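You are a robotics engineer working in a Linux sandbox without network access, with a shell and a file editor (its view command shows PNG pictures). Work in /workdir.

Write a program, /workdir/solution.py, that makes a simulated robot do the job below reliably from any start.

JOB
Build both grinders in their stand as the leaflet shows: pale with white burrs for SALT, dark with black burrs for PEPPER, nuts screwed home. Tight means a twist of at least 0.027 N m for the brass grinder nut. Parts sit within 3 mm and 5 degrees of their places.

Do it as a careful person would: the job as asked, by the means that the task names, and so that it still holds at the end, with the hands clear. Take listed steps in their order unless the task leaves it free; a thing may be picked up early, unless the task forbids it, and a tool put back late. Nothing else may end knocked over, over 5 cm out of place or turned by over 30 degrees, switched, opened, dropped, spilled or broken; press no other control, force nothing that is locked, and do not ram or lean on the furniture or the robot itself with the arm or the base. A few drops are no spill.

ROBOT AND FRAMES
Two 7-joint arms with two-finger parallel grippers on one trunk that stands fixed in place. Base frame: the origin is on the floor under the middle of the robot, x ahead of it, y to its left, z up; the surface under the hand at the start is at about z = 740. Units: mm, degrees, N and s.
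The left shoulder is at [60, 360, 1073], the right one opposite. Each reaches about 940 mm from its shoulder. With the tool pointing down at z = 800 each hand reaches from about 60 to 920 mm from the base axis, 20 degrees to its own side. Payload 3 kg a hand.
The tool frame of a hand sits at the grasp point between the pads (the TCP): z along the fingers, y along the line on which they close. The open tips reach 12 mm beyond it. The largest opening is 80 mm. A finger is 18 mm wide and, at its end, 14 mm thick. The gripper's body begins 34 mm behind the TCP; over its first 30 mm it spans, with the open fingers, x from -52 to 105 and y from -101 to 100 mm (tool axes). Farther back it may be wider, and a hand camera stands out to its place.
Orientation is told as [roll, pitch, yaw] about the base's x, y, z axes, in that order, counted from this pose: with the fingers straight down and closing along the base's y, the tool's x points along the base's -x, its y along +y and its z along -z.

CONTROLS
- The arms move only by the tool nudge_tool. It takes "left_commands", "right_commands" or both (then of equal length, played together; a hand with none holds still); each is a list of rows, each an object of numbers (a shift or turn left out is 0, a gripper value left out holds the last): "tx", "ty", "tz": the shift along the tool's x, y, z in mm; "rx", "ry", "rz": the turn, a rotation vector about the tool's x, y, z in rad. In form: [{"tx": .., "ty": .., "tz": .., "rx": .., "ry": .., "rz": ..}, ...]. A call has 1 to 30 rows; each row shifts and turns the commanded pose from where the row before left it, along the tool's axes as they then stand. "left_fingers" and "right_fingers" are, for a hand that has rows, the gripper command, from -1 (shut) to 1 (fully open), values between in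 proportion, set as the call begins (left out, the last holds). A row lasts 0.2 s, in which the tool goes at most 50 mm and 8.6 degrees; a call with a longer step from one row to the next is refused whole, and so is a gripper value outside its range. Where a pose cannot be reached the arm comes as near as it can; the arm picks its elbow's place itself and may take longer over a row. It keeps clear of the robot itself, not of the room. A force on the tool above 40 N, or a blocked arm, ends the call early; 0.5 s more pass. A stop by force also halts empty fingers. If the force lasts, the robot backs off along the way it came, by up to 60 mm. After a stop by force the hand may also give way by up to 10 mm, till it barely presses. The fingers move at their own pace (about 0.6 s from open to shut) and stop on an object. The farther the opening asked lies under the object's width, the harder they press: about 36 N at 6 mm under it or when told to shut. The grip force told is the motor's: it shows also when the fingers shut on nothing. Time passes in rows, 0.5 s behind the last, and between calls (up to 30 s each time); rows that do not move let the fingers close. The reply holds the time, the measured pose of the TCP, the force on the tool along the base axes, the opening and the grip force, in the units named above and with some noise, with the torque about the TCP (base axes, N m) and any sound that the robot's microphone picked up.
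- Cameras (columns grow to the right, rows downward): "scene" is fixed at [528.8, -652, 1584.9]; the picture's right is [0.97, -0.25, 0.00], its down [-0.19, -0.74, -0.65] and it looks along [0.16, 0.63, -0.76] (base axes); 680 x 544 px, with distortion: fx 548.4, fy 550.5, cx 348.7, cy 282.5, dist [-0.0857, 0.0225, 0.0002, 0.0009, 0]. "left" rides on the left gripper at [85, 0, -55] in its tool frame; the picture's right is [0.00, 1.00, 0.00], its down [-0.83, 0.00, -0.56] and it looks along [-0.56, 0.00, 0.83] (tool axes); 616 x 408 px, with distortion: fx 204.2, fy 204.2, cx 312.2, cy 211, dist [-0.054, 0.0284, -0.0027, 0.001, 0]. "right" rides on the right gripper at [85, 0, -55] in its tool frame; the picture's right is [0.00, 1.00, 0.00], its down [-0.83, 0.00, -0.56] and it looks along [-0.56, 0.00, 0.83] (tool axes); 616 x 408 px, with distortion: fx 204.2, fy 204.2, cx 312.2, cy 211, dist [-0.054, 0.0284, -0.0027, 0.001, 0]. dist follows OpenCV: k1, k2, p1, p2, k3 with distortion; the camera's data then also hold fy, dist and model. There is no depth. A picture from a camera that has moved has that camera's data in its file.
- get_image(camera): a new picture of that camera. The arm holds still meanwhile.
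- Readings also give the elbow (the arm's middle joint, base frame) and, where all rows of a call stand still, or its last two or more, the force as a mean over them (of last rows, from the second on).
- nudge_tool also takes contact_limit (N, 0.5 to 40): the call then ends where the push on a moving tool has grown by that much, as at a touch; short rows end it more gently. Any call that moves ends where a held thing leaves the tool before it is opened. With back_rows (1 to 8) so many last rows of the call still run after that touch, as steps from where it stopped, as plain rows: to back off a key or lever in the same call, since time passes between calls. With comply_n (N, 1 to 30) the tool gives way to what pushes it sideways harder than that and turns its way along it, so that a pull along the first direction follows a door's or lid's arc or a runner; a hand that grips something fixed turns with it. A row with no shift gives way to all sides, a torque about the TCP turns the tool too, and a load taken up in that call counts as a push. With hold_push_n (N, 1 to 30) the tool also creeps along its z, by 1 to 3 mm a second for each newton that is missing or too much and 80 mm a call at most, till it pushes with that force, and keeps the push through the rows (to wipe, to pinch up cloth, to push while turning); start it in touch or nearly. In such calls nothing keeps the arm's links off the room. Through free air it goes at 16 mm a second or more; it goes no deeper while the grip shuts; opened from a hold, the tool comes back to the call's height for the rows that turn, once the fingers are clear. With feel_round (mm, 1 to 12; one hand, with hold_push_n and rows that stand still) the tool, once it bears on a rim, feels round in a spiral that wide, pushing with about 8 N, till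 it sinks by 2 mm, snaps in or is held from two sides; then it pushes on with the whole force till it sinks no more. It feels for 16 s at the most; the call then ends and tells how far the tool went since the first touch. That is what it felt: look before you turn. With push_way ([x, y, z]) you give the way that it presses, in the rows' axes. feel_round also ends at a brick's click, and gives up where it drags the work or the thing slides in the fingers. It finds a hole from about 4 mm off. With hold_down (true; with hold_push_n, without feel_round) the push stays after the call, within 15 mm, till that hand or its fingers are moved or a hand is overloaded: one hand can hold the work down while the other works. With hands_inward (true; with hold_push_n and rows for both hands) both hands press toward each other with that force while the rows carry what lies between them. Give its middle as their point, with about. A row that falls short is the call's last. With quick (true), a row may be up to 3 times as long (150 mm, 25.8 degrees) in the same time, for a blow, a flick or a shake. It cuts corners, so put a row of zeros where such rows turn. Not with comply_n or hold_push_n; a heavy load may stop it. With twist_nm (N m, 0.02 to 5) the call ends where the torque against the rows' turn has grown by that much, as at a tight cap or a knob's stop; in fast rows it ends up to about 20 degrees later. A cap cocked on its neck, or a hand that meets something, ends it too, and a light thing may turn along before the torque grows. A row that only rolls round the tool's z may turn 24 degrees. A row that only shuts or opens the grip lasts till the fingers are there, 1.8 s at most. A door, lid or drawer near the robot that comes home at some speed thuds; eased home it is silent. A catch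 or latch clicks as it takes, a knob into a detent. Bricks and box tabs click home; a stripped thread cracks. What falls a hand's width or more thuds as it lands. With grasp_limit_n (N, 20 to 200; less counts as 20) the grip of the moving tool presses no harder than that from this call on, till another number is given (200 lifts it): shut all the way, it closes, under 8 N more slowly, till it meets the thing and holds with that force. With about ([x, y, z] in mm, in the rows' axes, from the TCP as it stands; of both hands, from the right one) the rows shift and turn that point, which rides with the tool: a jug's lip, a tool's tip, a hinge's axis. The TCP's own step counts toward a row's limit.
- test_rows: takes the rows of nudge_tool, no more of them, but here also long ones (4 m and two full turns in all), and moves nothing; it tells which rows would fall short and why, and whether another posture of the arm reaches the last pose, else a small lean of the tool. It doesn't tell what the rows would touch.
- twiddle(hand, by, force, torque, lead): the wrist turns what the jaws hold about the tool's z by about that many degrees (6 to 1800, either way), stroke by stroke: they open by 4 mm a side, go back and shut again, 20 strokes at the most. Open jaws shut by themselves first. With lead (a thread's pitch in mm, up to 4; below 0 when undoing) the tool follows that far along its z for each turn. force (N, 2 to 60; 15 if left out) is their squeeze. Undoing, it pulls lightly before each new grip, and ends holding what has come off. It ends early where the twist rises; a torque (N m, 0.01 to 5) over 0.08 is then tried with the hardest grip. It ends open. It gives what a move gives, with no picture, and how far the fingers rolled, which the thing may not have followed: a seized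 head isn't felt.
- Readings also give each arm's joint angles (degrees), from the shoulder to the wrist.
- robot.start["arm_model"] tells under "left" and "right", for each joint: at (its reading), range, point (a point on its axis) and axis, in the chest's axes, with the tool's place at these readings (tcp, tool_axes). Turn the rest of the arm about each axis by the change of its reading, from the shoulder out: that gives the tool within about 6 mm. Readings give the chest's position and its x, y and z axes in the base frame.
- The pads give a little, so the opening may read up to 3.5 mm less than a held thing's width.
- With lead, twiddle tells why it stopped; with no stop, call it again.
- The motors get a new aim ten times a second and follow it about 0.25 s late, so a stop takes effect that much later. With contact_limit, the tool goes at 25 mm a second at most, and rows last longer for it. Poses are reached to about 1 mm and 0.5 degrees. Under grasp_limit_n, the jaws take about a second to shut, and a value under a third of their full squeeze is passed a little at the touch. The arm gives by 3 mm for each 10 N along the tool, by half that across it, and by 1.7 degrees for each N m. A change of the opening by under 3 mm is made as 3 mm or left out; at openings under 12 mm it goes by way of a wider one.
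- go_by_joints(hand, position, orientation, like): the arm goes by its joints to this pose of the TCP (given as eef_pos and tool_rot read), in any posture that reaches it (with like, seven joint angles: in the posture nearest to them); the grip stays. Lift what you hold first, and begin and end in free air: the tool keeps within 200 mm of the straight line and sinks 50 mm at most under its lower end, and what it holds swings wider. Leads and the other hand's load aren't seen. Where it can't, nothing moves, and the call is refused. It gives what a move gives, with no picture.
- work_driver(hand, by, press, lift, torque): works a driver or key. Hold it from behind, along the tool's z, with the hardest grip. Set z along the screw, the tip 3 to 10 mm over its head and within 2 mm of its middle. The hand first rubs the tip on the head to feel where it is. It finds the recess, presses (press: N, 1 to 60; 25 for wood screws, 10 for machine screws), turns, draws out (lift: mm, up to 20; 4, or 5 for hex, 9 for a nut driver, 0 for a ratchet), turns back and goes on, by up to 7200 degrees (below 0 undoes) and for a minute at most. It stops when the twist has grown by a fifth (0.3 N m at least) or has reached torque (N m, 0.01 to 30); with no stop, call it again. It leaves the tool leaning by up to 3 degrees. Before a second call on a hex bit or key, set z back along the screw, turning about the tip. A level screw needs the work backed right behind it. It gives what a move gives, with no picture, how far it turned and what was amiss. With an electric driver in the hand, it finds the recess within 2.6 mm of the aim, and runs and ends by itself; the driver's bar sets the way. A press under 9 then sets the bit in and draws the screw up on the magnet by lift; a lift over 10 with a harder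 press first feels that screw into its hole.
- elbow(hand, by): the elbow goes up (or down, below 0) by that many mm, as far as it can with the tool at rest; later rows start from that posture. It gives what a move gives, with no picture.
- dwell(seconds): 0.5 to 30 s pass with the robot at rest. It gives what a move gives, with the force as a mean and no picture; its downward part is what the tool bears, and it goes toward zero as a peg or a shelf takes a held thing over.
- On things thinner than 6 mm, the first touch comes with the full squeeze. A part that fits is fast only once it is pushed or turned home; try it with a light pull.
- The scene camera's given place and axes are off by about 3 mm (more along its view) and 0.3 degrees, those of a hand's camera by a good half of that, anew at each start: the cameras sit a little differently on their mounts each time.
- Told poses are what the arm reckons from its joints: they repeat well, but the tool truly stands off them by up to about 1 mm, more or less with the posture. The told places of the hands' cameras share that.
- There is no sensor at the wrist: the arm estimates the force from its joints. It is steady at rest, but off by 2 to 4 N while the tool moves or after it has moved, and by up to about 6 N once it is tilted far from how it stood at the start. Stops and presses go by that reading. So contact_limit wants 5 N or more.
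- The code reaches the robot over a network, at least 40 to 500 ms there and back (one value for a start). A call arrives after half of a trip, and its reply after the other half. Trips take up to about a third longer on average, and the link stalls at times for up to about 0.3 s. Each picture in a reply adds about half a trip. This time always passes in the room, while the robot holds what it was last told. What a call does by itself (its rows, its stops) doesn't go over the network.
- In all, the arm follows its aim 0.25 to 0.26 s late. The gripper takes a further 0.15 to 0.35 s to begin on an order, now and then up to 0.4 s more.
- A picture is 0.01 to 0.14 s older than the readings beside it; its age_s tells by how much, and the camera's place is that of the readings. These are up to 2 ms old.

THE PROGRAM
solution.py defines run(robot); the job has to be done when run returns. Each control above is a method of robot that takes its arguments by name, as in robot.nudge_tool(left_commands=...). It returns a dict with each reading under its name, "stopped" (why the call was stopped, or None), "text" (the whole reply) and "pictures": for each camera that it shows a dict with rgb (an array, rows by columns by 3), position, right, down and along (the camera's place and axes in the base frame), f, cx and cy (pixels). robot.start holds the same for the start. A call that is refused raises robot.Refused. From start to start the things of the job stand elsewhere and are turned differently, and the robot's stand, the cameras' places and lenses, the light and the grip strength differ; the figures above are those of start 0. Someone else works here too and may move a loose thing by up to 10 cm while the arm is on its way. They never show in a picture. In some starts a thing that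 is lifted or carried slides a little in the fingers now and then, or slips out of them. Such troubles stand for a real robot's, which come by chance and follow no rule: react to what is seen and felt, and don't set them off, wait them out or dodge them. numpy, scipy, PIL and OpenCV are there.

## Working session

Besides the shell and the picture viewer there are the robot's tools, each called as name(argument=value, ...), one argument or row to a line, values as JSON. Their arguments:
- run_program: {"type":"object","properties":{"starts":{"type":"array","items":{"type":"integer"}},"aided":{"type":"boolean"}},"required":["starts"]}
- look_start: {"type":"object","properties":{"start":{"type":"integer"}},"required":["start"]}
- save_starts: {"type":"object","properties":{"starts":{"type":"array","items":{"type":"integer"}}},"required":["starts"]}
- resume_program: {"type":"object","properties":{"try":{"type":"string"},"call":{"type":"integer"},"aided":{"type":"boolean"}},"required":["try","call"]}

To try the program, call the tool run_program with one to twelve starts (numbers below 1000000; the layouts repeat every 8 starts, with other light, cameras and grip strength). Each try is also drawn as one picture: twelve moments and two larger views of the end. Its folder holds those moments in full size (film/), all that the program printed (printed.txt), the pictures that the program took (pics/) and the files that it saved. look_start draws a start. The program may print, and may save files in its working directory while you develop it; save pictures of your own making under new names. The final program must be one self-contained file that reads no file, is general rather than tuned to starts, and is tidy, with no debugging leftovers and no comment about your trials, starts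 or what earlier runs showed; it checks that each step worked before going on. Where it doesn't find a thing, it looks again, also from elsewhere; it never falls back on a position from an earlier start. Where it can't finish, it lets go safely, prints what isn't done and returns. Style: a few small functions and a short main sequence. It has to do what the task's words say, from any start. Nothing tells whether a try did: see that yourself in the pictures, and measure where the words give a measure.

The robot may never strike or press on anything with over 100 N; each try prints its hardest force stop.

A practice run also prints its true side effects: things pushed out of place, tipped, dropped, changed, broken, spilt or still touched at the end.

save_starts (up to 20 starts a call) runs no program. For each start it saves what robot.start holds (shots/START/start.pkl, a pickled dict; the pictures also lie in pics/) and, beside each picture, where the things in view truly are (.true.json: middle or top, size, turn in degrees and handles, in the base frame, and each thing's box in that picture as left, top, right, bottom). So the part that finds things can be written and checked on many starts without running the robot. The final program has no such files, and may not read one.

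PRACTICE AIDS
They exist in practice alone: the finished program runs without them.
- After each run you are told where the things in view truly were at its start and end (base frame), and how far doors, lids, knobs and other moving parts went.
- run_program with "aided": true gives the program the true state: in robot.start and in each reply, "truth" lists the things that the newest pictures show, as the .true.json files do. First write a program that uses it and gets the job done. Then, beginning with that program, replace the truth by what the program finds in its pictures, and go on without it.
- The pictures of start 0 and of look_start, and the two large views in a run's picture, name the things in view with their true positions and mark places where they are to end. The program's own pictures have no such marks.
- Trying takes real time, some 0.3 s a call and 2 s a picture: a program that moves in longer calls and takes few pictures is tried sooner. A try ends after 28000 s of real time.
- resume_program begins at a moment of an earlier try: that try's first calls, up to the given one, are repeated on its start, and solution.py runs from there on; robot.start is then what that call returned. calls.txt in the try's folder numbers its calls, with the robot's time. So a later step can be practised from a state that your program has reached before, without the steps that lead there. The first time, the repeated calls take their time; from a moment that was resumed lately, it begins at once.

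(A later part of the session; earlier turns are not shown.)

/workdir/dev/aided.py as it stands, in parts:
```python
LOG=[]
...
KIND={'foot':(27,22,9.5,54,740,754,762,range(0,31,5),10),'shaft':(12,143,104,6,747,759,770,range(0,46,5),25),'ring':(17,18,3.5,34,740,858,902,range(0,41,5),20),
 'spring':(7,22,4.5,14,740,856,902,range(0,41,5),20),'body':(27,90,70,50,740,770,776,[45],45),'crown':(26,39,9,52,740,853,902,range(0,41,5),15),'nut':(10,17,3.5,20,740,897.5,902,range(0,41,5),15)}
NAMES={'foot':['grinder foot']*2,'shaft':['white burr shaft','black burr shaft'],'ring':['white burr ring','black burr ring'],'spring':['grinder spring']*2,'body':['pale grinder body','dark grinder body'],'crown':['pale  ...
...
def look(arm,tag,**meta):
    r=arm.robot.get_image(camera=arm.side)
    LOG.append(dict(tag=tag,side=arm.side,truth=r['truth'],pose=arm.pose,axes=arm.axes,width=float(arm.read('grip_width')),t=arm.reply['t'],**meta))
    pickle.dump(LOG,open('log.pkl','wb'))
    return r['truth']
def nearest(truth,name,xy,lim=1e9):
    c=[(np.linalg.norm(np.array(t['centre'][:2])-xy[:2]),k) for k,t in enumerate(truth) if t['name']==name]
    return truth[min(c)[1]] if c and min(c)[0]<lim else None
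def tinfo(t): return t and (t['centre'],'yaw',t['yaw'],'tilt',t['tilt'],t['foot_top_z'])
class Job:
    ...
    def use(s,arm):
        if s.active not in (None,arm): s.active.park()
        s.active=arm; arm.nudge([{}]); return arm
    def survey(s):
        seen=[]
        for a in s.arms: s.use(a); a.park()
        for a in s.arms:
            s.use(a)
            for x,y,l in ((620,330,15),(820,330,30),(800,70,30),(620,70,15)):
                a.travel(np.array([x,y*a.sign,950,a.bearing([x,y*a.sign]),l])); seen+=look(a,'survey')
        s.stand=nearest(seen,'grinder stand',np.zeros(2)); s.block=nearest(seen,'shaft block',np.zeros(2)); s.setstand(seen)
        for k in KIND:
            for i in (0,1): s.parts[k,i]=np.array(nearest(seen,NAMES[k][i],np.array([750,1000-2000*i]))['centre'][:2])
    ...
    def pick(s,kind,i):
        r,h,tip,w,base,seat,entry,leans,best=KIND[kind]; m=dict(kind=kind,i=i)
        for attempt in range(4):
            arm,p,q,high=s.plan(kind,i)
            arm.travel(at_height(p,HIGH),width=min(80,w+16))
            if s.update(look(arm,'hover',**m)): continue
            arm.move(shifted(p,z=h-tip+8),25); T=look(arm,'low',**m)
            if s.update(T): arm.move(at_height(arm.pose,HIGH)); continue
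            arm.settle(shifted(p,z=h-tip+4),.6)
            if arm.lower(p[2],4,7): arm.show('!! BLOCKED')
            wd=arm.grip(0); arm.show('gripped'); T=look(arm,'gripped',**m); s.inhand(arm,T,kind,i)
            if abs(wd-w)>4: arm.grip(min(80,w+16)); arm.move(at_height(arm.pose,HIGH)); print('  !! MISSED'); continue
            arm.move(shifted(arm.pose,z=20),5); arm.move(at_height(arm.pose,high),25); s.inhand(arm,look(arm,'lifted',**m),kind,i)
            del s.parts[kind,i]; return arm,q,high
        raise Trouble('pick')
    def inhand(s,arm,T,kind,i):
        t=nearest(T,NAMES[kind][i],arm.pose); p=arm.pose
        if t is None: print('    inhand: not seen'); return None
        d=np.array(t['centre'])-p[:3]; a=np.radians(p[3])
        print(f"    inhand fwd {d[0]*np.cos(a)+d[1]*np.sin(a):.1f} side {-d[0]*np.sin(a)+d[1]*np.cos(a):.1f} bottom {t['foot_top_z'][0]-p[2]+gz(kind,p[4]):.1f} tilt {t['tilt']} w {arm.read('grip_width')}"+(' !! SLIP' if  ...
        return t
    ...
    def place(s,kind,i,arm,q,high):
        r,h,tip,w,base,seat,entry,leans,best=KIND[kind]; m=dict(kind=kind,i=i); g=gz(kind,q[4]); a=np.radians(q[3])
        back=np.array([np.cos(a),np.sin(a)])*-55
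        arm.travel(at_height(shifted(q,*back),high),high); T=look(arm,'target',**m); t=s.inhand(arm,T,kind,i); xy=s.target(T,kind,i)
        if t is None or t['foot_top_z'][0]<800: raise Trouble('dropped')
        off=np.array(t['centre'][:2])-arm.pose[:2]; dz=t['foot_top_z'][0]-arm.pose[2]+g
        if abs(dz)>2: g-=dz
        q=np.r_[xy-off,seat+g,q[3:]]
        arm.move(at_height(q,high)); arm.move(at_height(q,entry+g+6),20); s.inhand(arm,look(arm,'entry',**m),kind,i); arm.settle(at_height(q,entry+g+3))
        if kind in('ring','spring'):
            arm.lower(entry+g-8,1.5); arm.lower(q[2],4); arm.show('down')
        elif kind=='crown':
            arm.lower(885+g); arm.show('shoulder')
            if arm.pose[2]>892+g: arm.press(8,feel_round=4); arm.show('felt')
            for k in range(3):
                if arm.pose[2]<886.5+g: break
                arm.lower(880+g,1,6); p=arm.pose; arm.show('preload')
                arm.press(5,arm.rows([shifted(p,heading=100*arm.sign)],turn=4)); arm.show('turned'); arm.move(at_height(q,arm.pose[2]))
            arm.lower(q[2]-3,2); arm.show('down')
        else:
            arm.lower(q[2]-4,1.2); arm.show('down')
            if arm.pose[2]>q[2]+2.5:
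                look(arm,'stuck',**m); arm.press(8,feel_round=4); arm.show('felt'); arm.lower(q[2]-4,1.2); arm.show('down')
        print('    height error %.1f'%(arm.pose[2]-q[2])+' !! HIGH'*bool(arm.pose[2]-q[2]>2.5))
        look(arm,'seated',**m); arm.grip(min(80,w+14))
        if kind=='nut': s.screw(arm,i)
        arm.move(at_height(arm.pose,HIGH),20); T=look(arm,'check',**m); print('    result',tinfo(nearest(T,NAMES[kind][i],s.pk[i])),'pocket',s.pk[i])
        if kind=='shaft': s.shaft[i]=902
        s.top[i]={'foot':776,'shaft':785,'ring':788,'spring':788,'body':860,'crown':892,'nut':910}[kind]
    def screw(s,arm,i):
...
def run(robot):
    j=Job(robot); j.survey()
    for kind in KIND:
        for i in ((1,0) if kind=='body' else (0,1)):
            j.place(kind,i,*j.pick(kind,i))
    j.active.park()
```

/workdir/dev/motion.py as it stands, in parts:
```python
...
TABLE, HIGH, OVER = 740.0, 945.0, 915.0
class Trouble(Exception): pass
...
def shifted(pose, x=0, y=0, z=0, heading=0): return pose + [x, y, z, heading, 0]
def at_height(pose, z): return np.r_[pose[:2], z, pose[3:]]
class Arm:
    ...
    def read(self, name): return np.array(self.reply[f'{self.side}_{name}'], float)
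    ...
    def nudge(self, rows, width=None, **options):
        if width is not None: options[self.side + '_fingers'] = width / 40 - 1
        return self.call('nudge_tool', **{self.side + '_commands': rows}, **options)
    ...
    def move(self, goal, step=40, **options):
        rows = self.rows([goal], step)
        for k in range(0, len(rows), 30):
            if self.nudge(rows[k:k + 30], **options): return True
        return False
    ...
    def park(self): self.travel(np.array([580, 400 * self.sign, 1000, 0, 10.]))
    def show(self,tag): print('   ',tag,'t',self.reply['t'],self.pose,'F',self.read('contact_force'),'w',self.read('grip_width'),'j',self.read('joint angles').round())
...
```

View /workdir/pics/m.png

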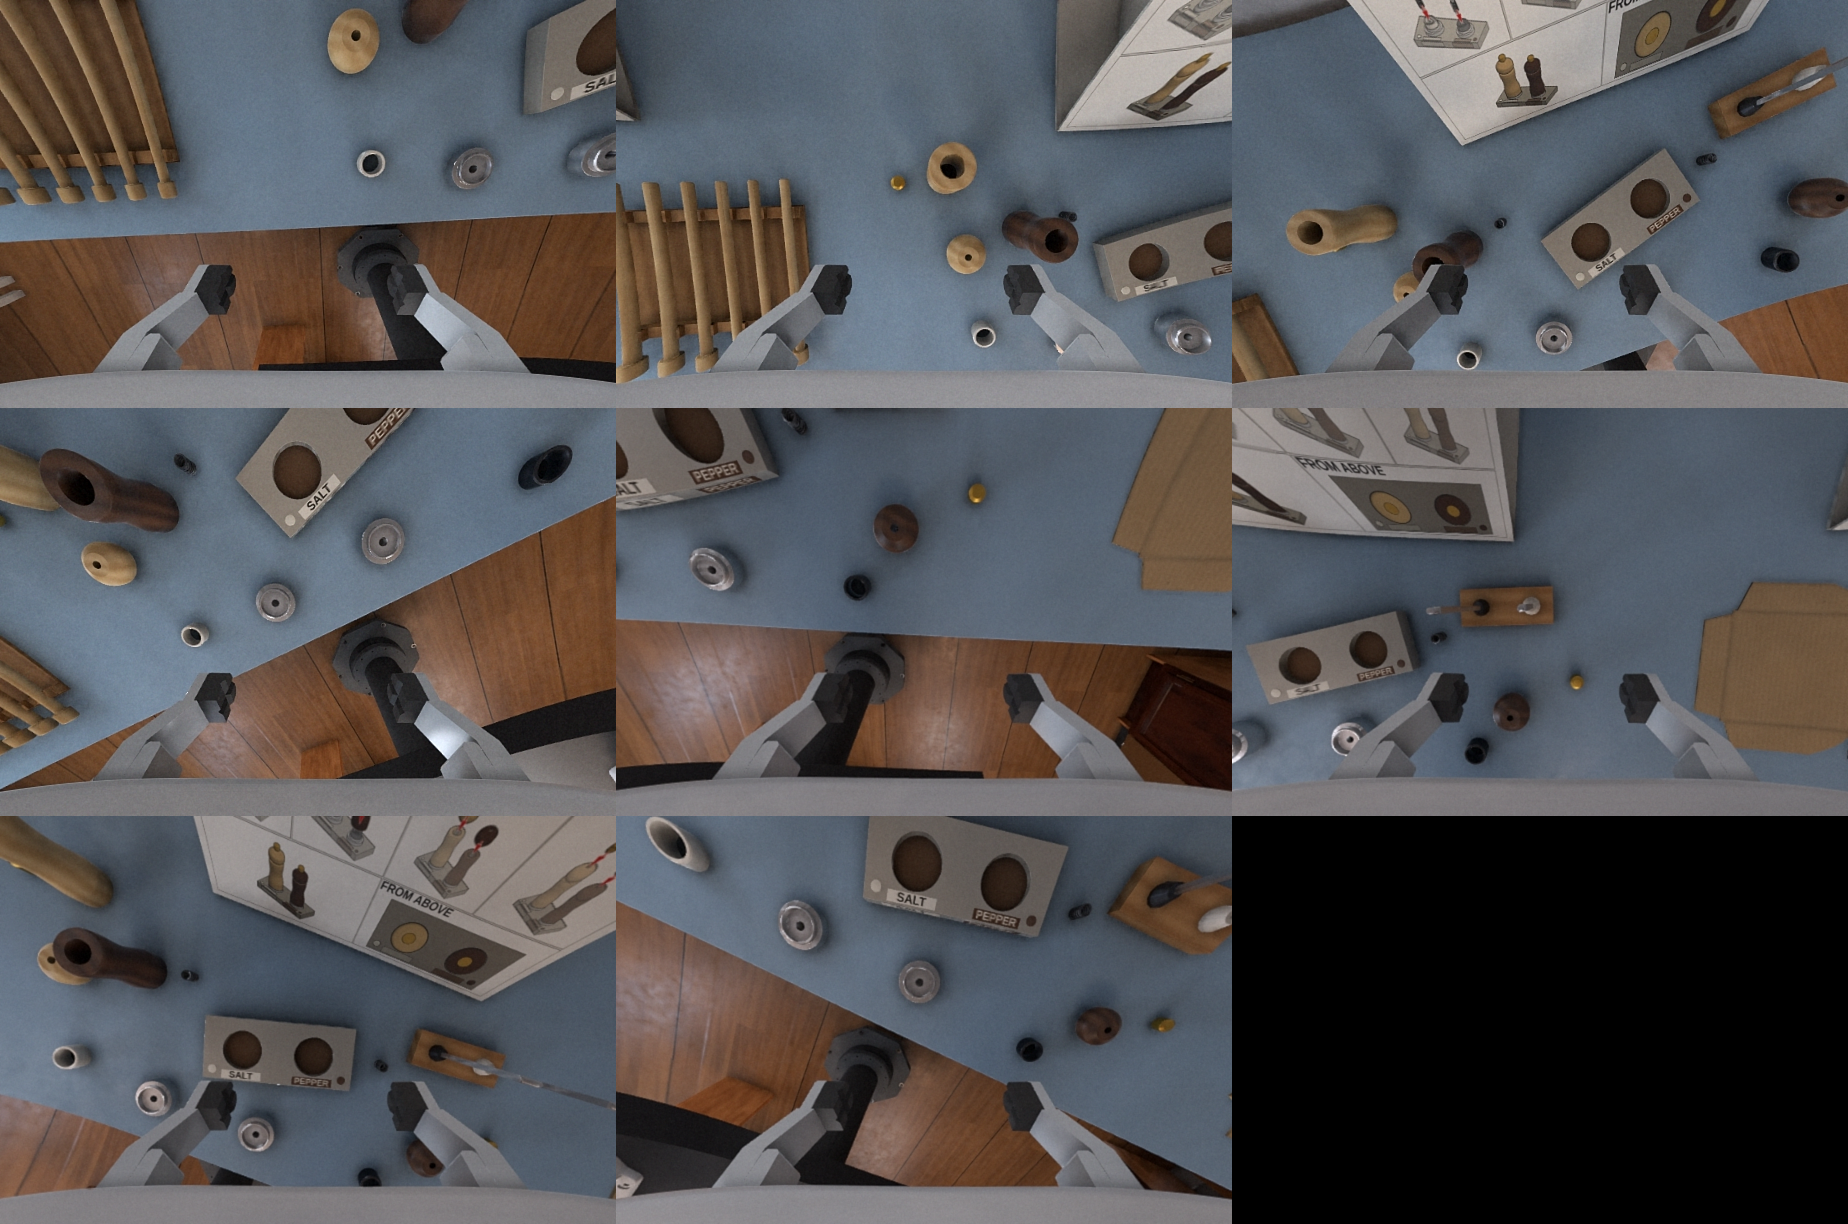

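View /workdir/pics/a.png

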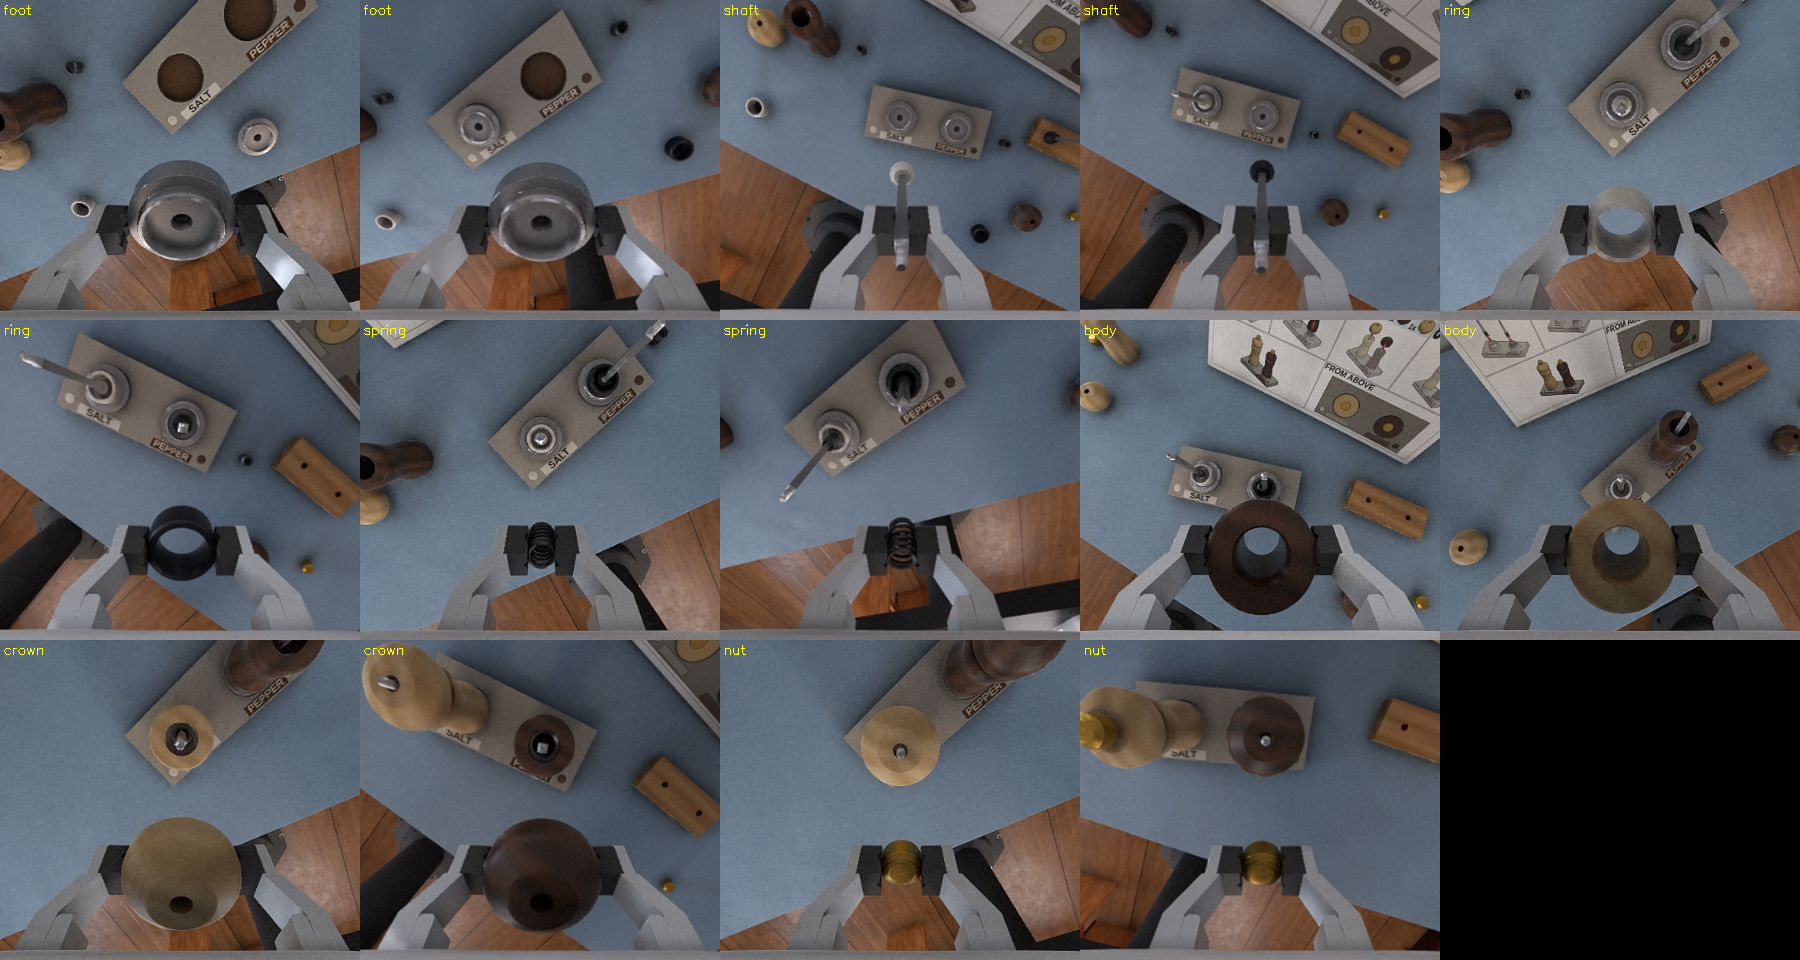

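View /workdir/pics/b.png

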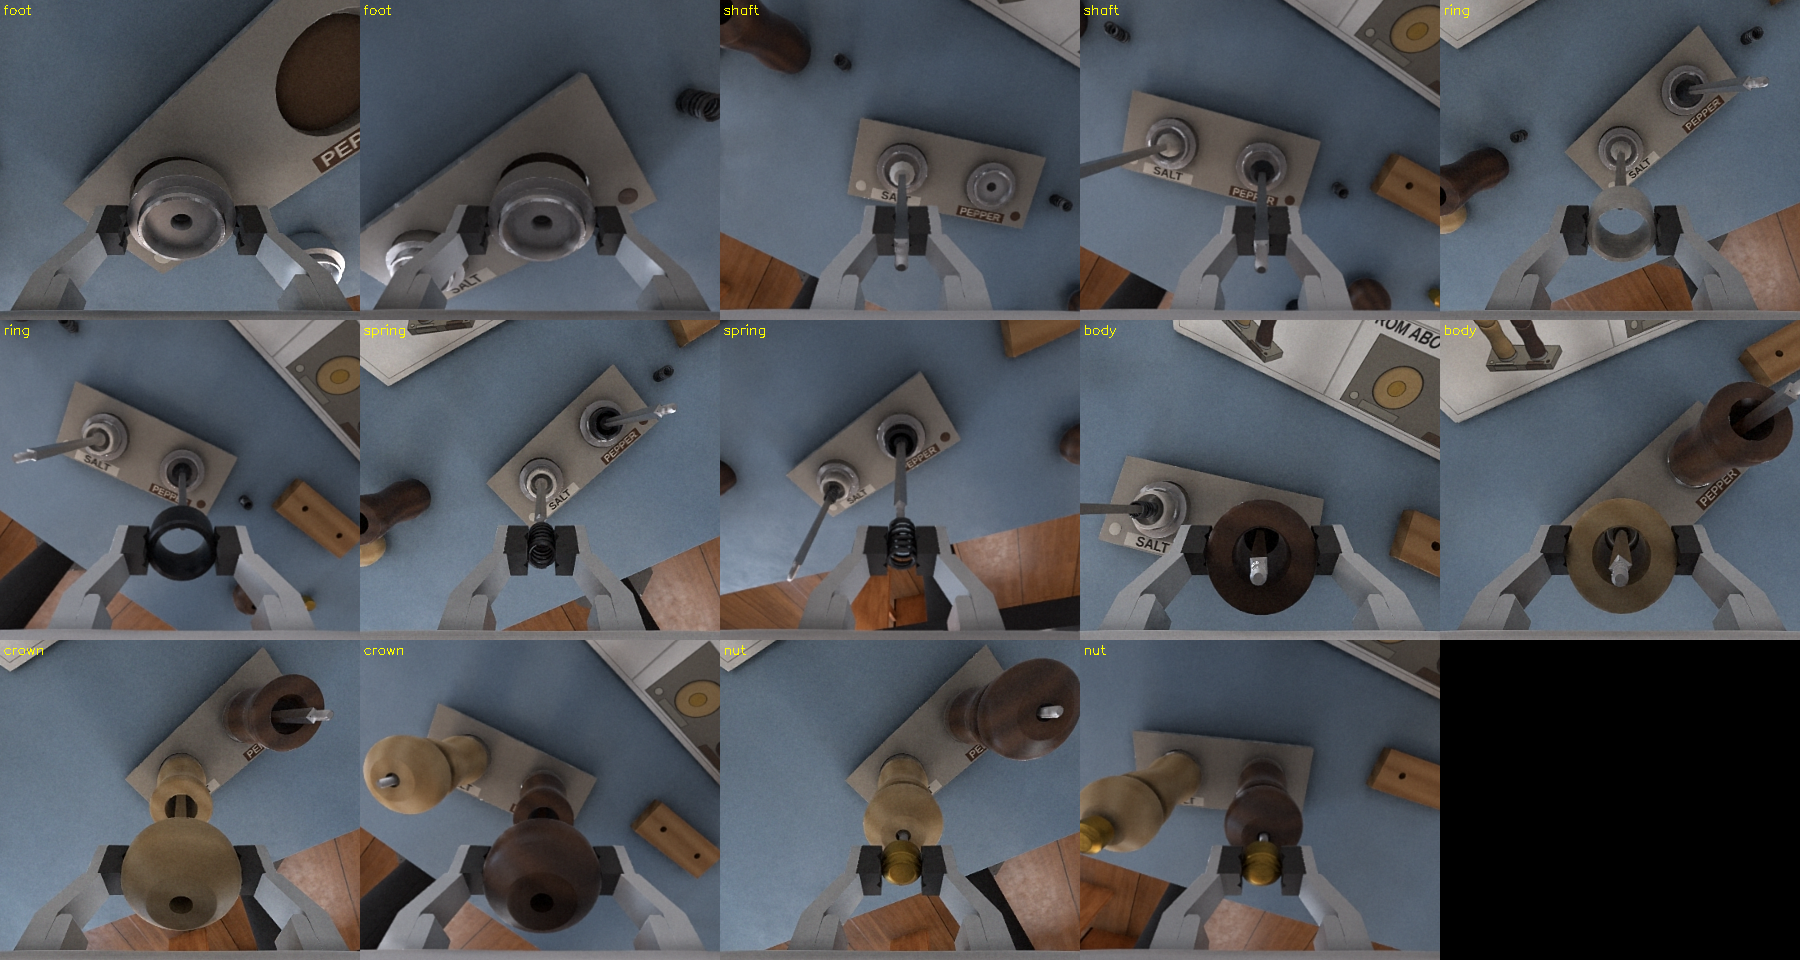

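```bash
cd /workdir; python - <<'EOF'
s=open('dev/aided.py').read()
s=s.replace("((620,330,15),(820,330,30),(800,70,30),(620,70,15))","((690,330,28),(830,330,34),(810,80,34),(680,110,28))")
s=s.replace("t=arm.reply['t'],**meta","t=arm.reply['t'],real=time.time(),**meta")
s=s.replace("        for a in s.arms: s.use(a); a.park()\n        for a in s.arms:","        s.use(s.arms[1]).park()\n        for a in s.arms:")
s=s.replace("arm.move(shifted(arm.pose,z=20),5); arm.move(at_height(arm.pose,high),25); s.inhand(arm,look(arm,'lifted',**m),kind,i)\n",
"""st=arm.move(shifted(arm.pose,z=20),5) or arm.move(at_height(arm.pose,high),25); T=look(arm,'lifted',**m); s.inhand(arm,T,kind,i)
            if st or arm.read('grip_width')<w-4:
                arm.show('!! LOST AT LIFT'); arm.nudge([{}]*5); arm.move(at_height(arm.pose,HIGH)); T=look(arm,'lost',**m); t=nearest(T,NAMES[kind][i],p); print('    lies',tinfo(t))
                if t is None or t['tilt']>20: raise Trouble('toppled')
                s.parts[kind,i]=np.array(t['centre'][:2]); continue
""")
s=s.replace("raise Trouble('dropped')","arm.show('!! LOST IN CARRY'); print('    lies',tinfo(t)); raise Trouble('dropped')")
s=s.replace("        if kind=='nut': s.screw(arm,i)\n","")
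s=s.replace("""    for kind in KIND:
        for i in ((1,0) if kind=='body' else (0,1)):
            j.place(kind,i,*j.pick(kind,i))
    j.active.park()""","""    try:
        for kind in KIND:
            for i in ((1,0) if kind=='body' else (0,1)):
                j.place(kind,i,*j.pick(kind,i))
    except Trouble as e: print('!! TROUBLE',e)
    print('real',LOG[-1]['real']-LOG[0]['real'])""")
open('dev/aided2.py','w').write(s)
EOF
cat dev/motion.py dev/aided2.py > solution.py; python -c "import solution"
```

```text
(no output)
```

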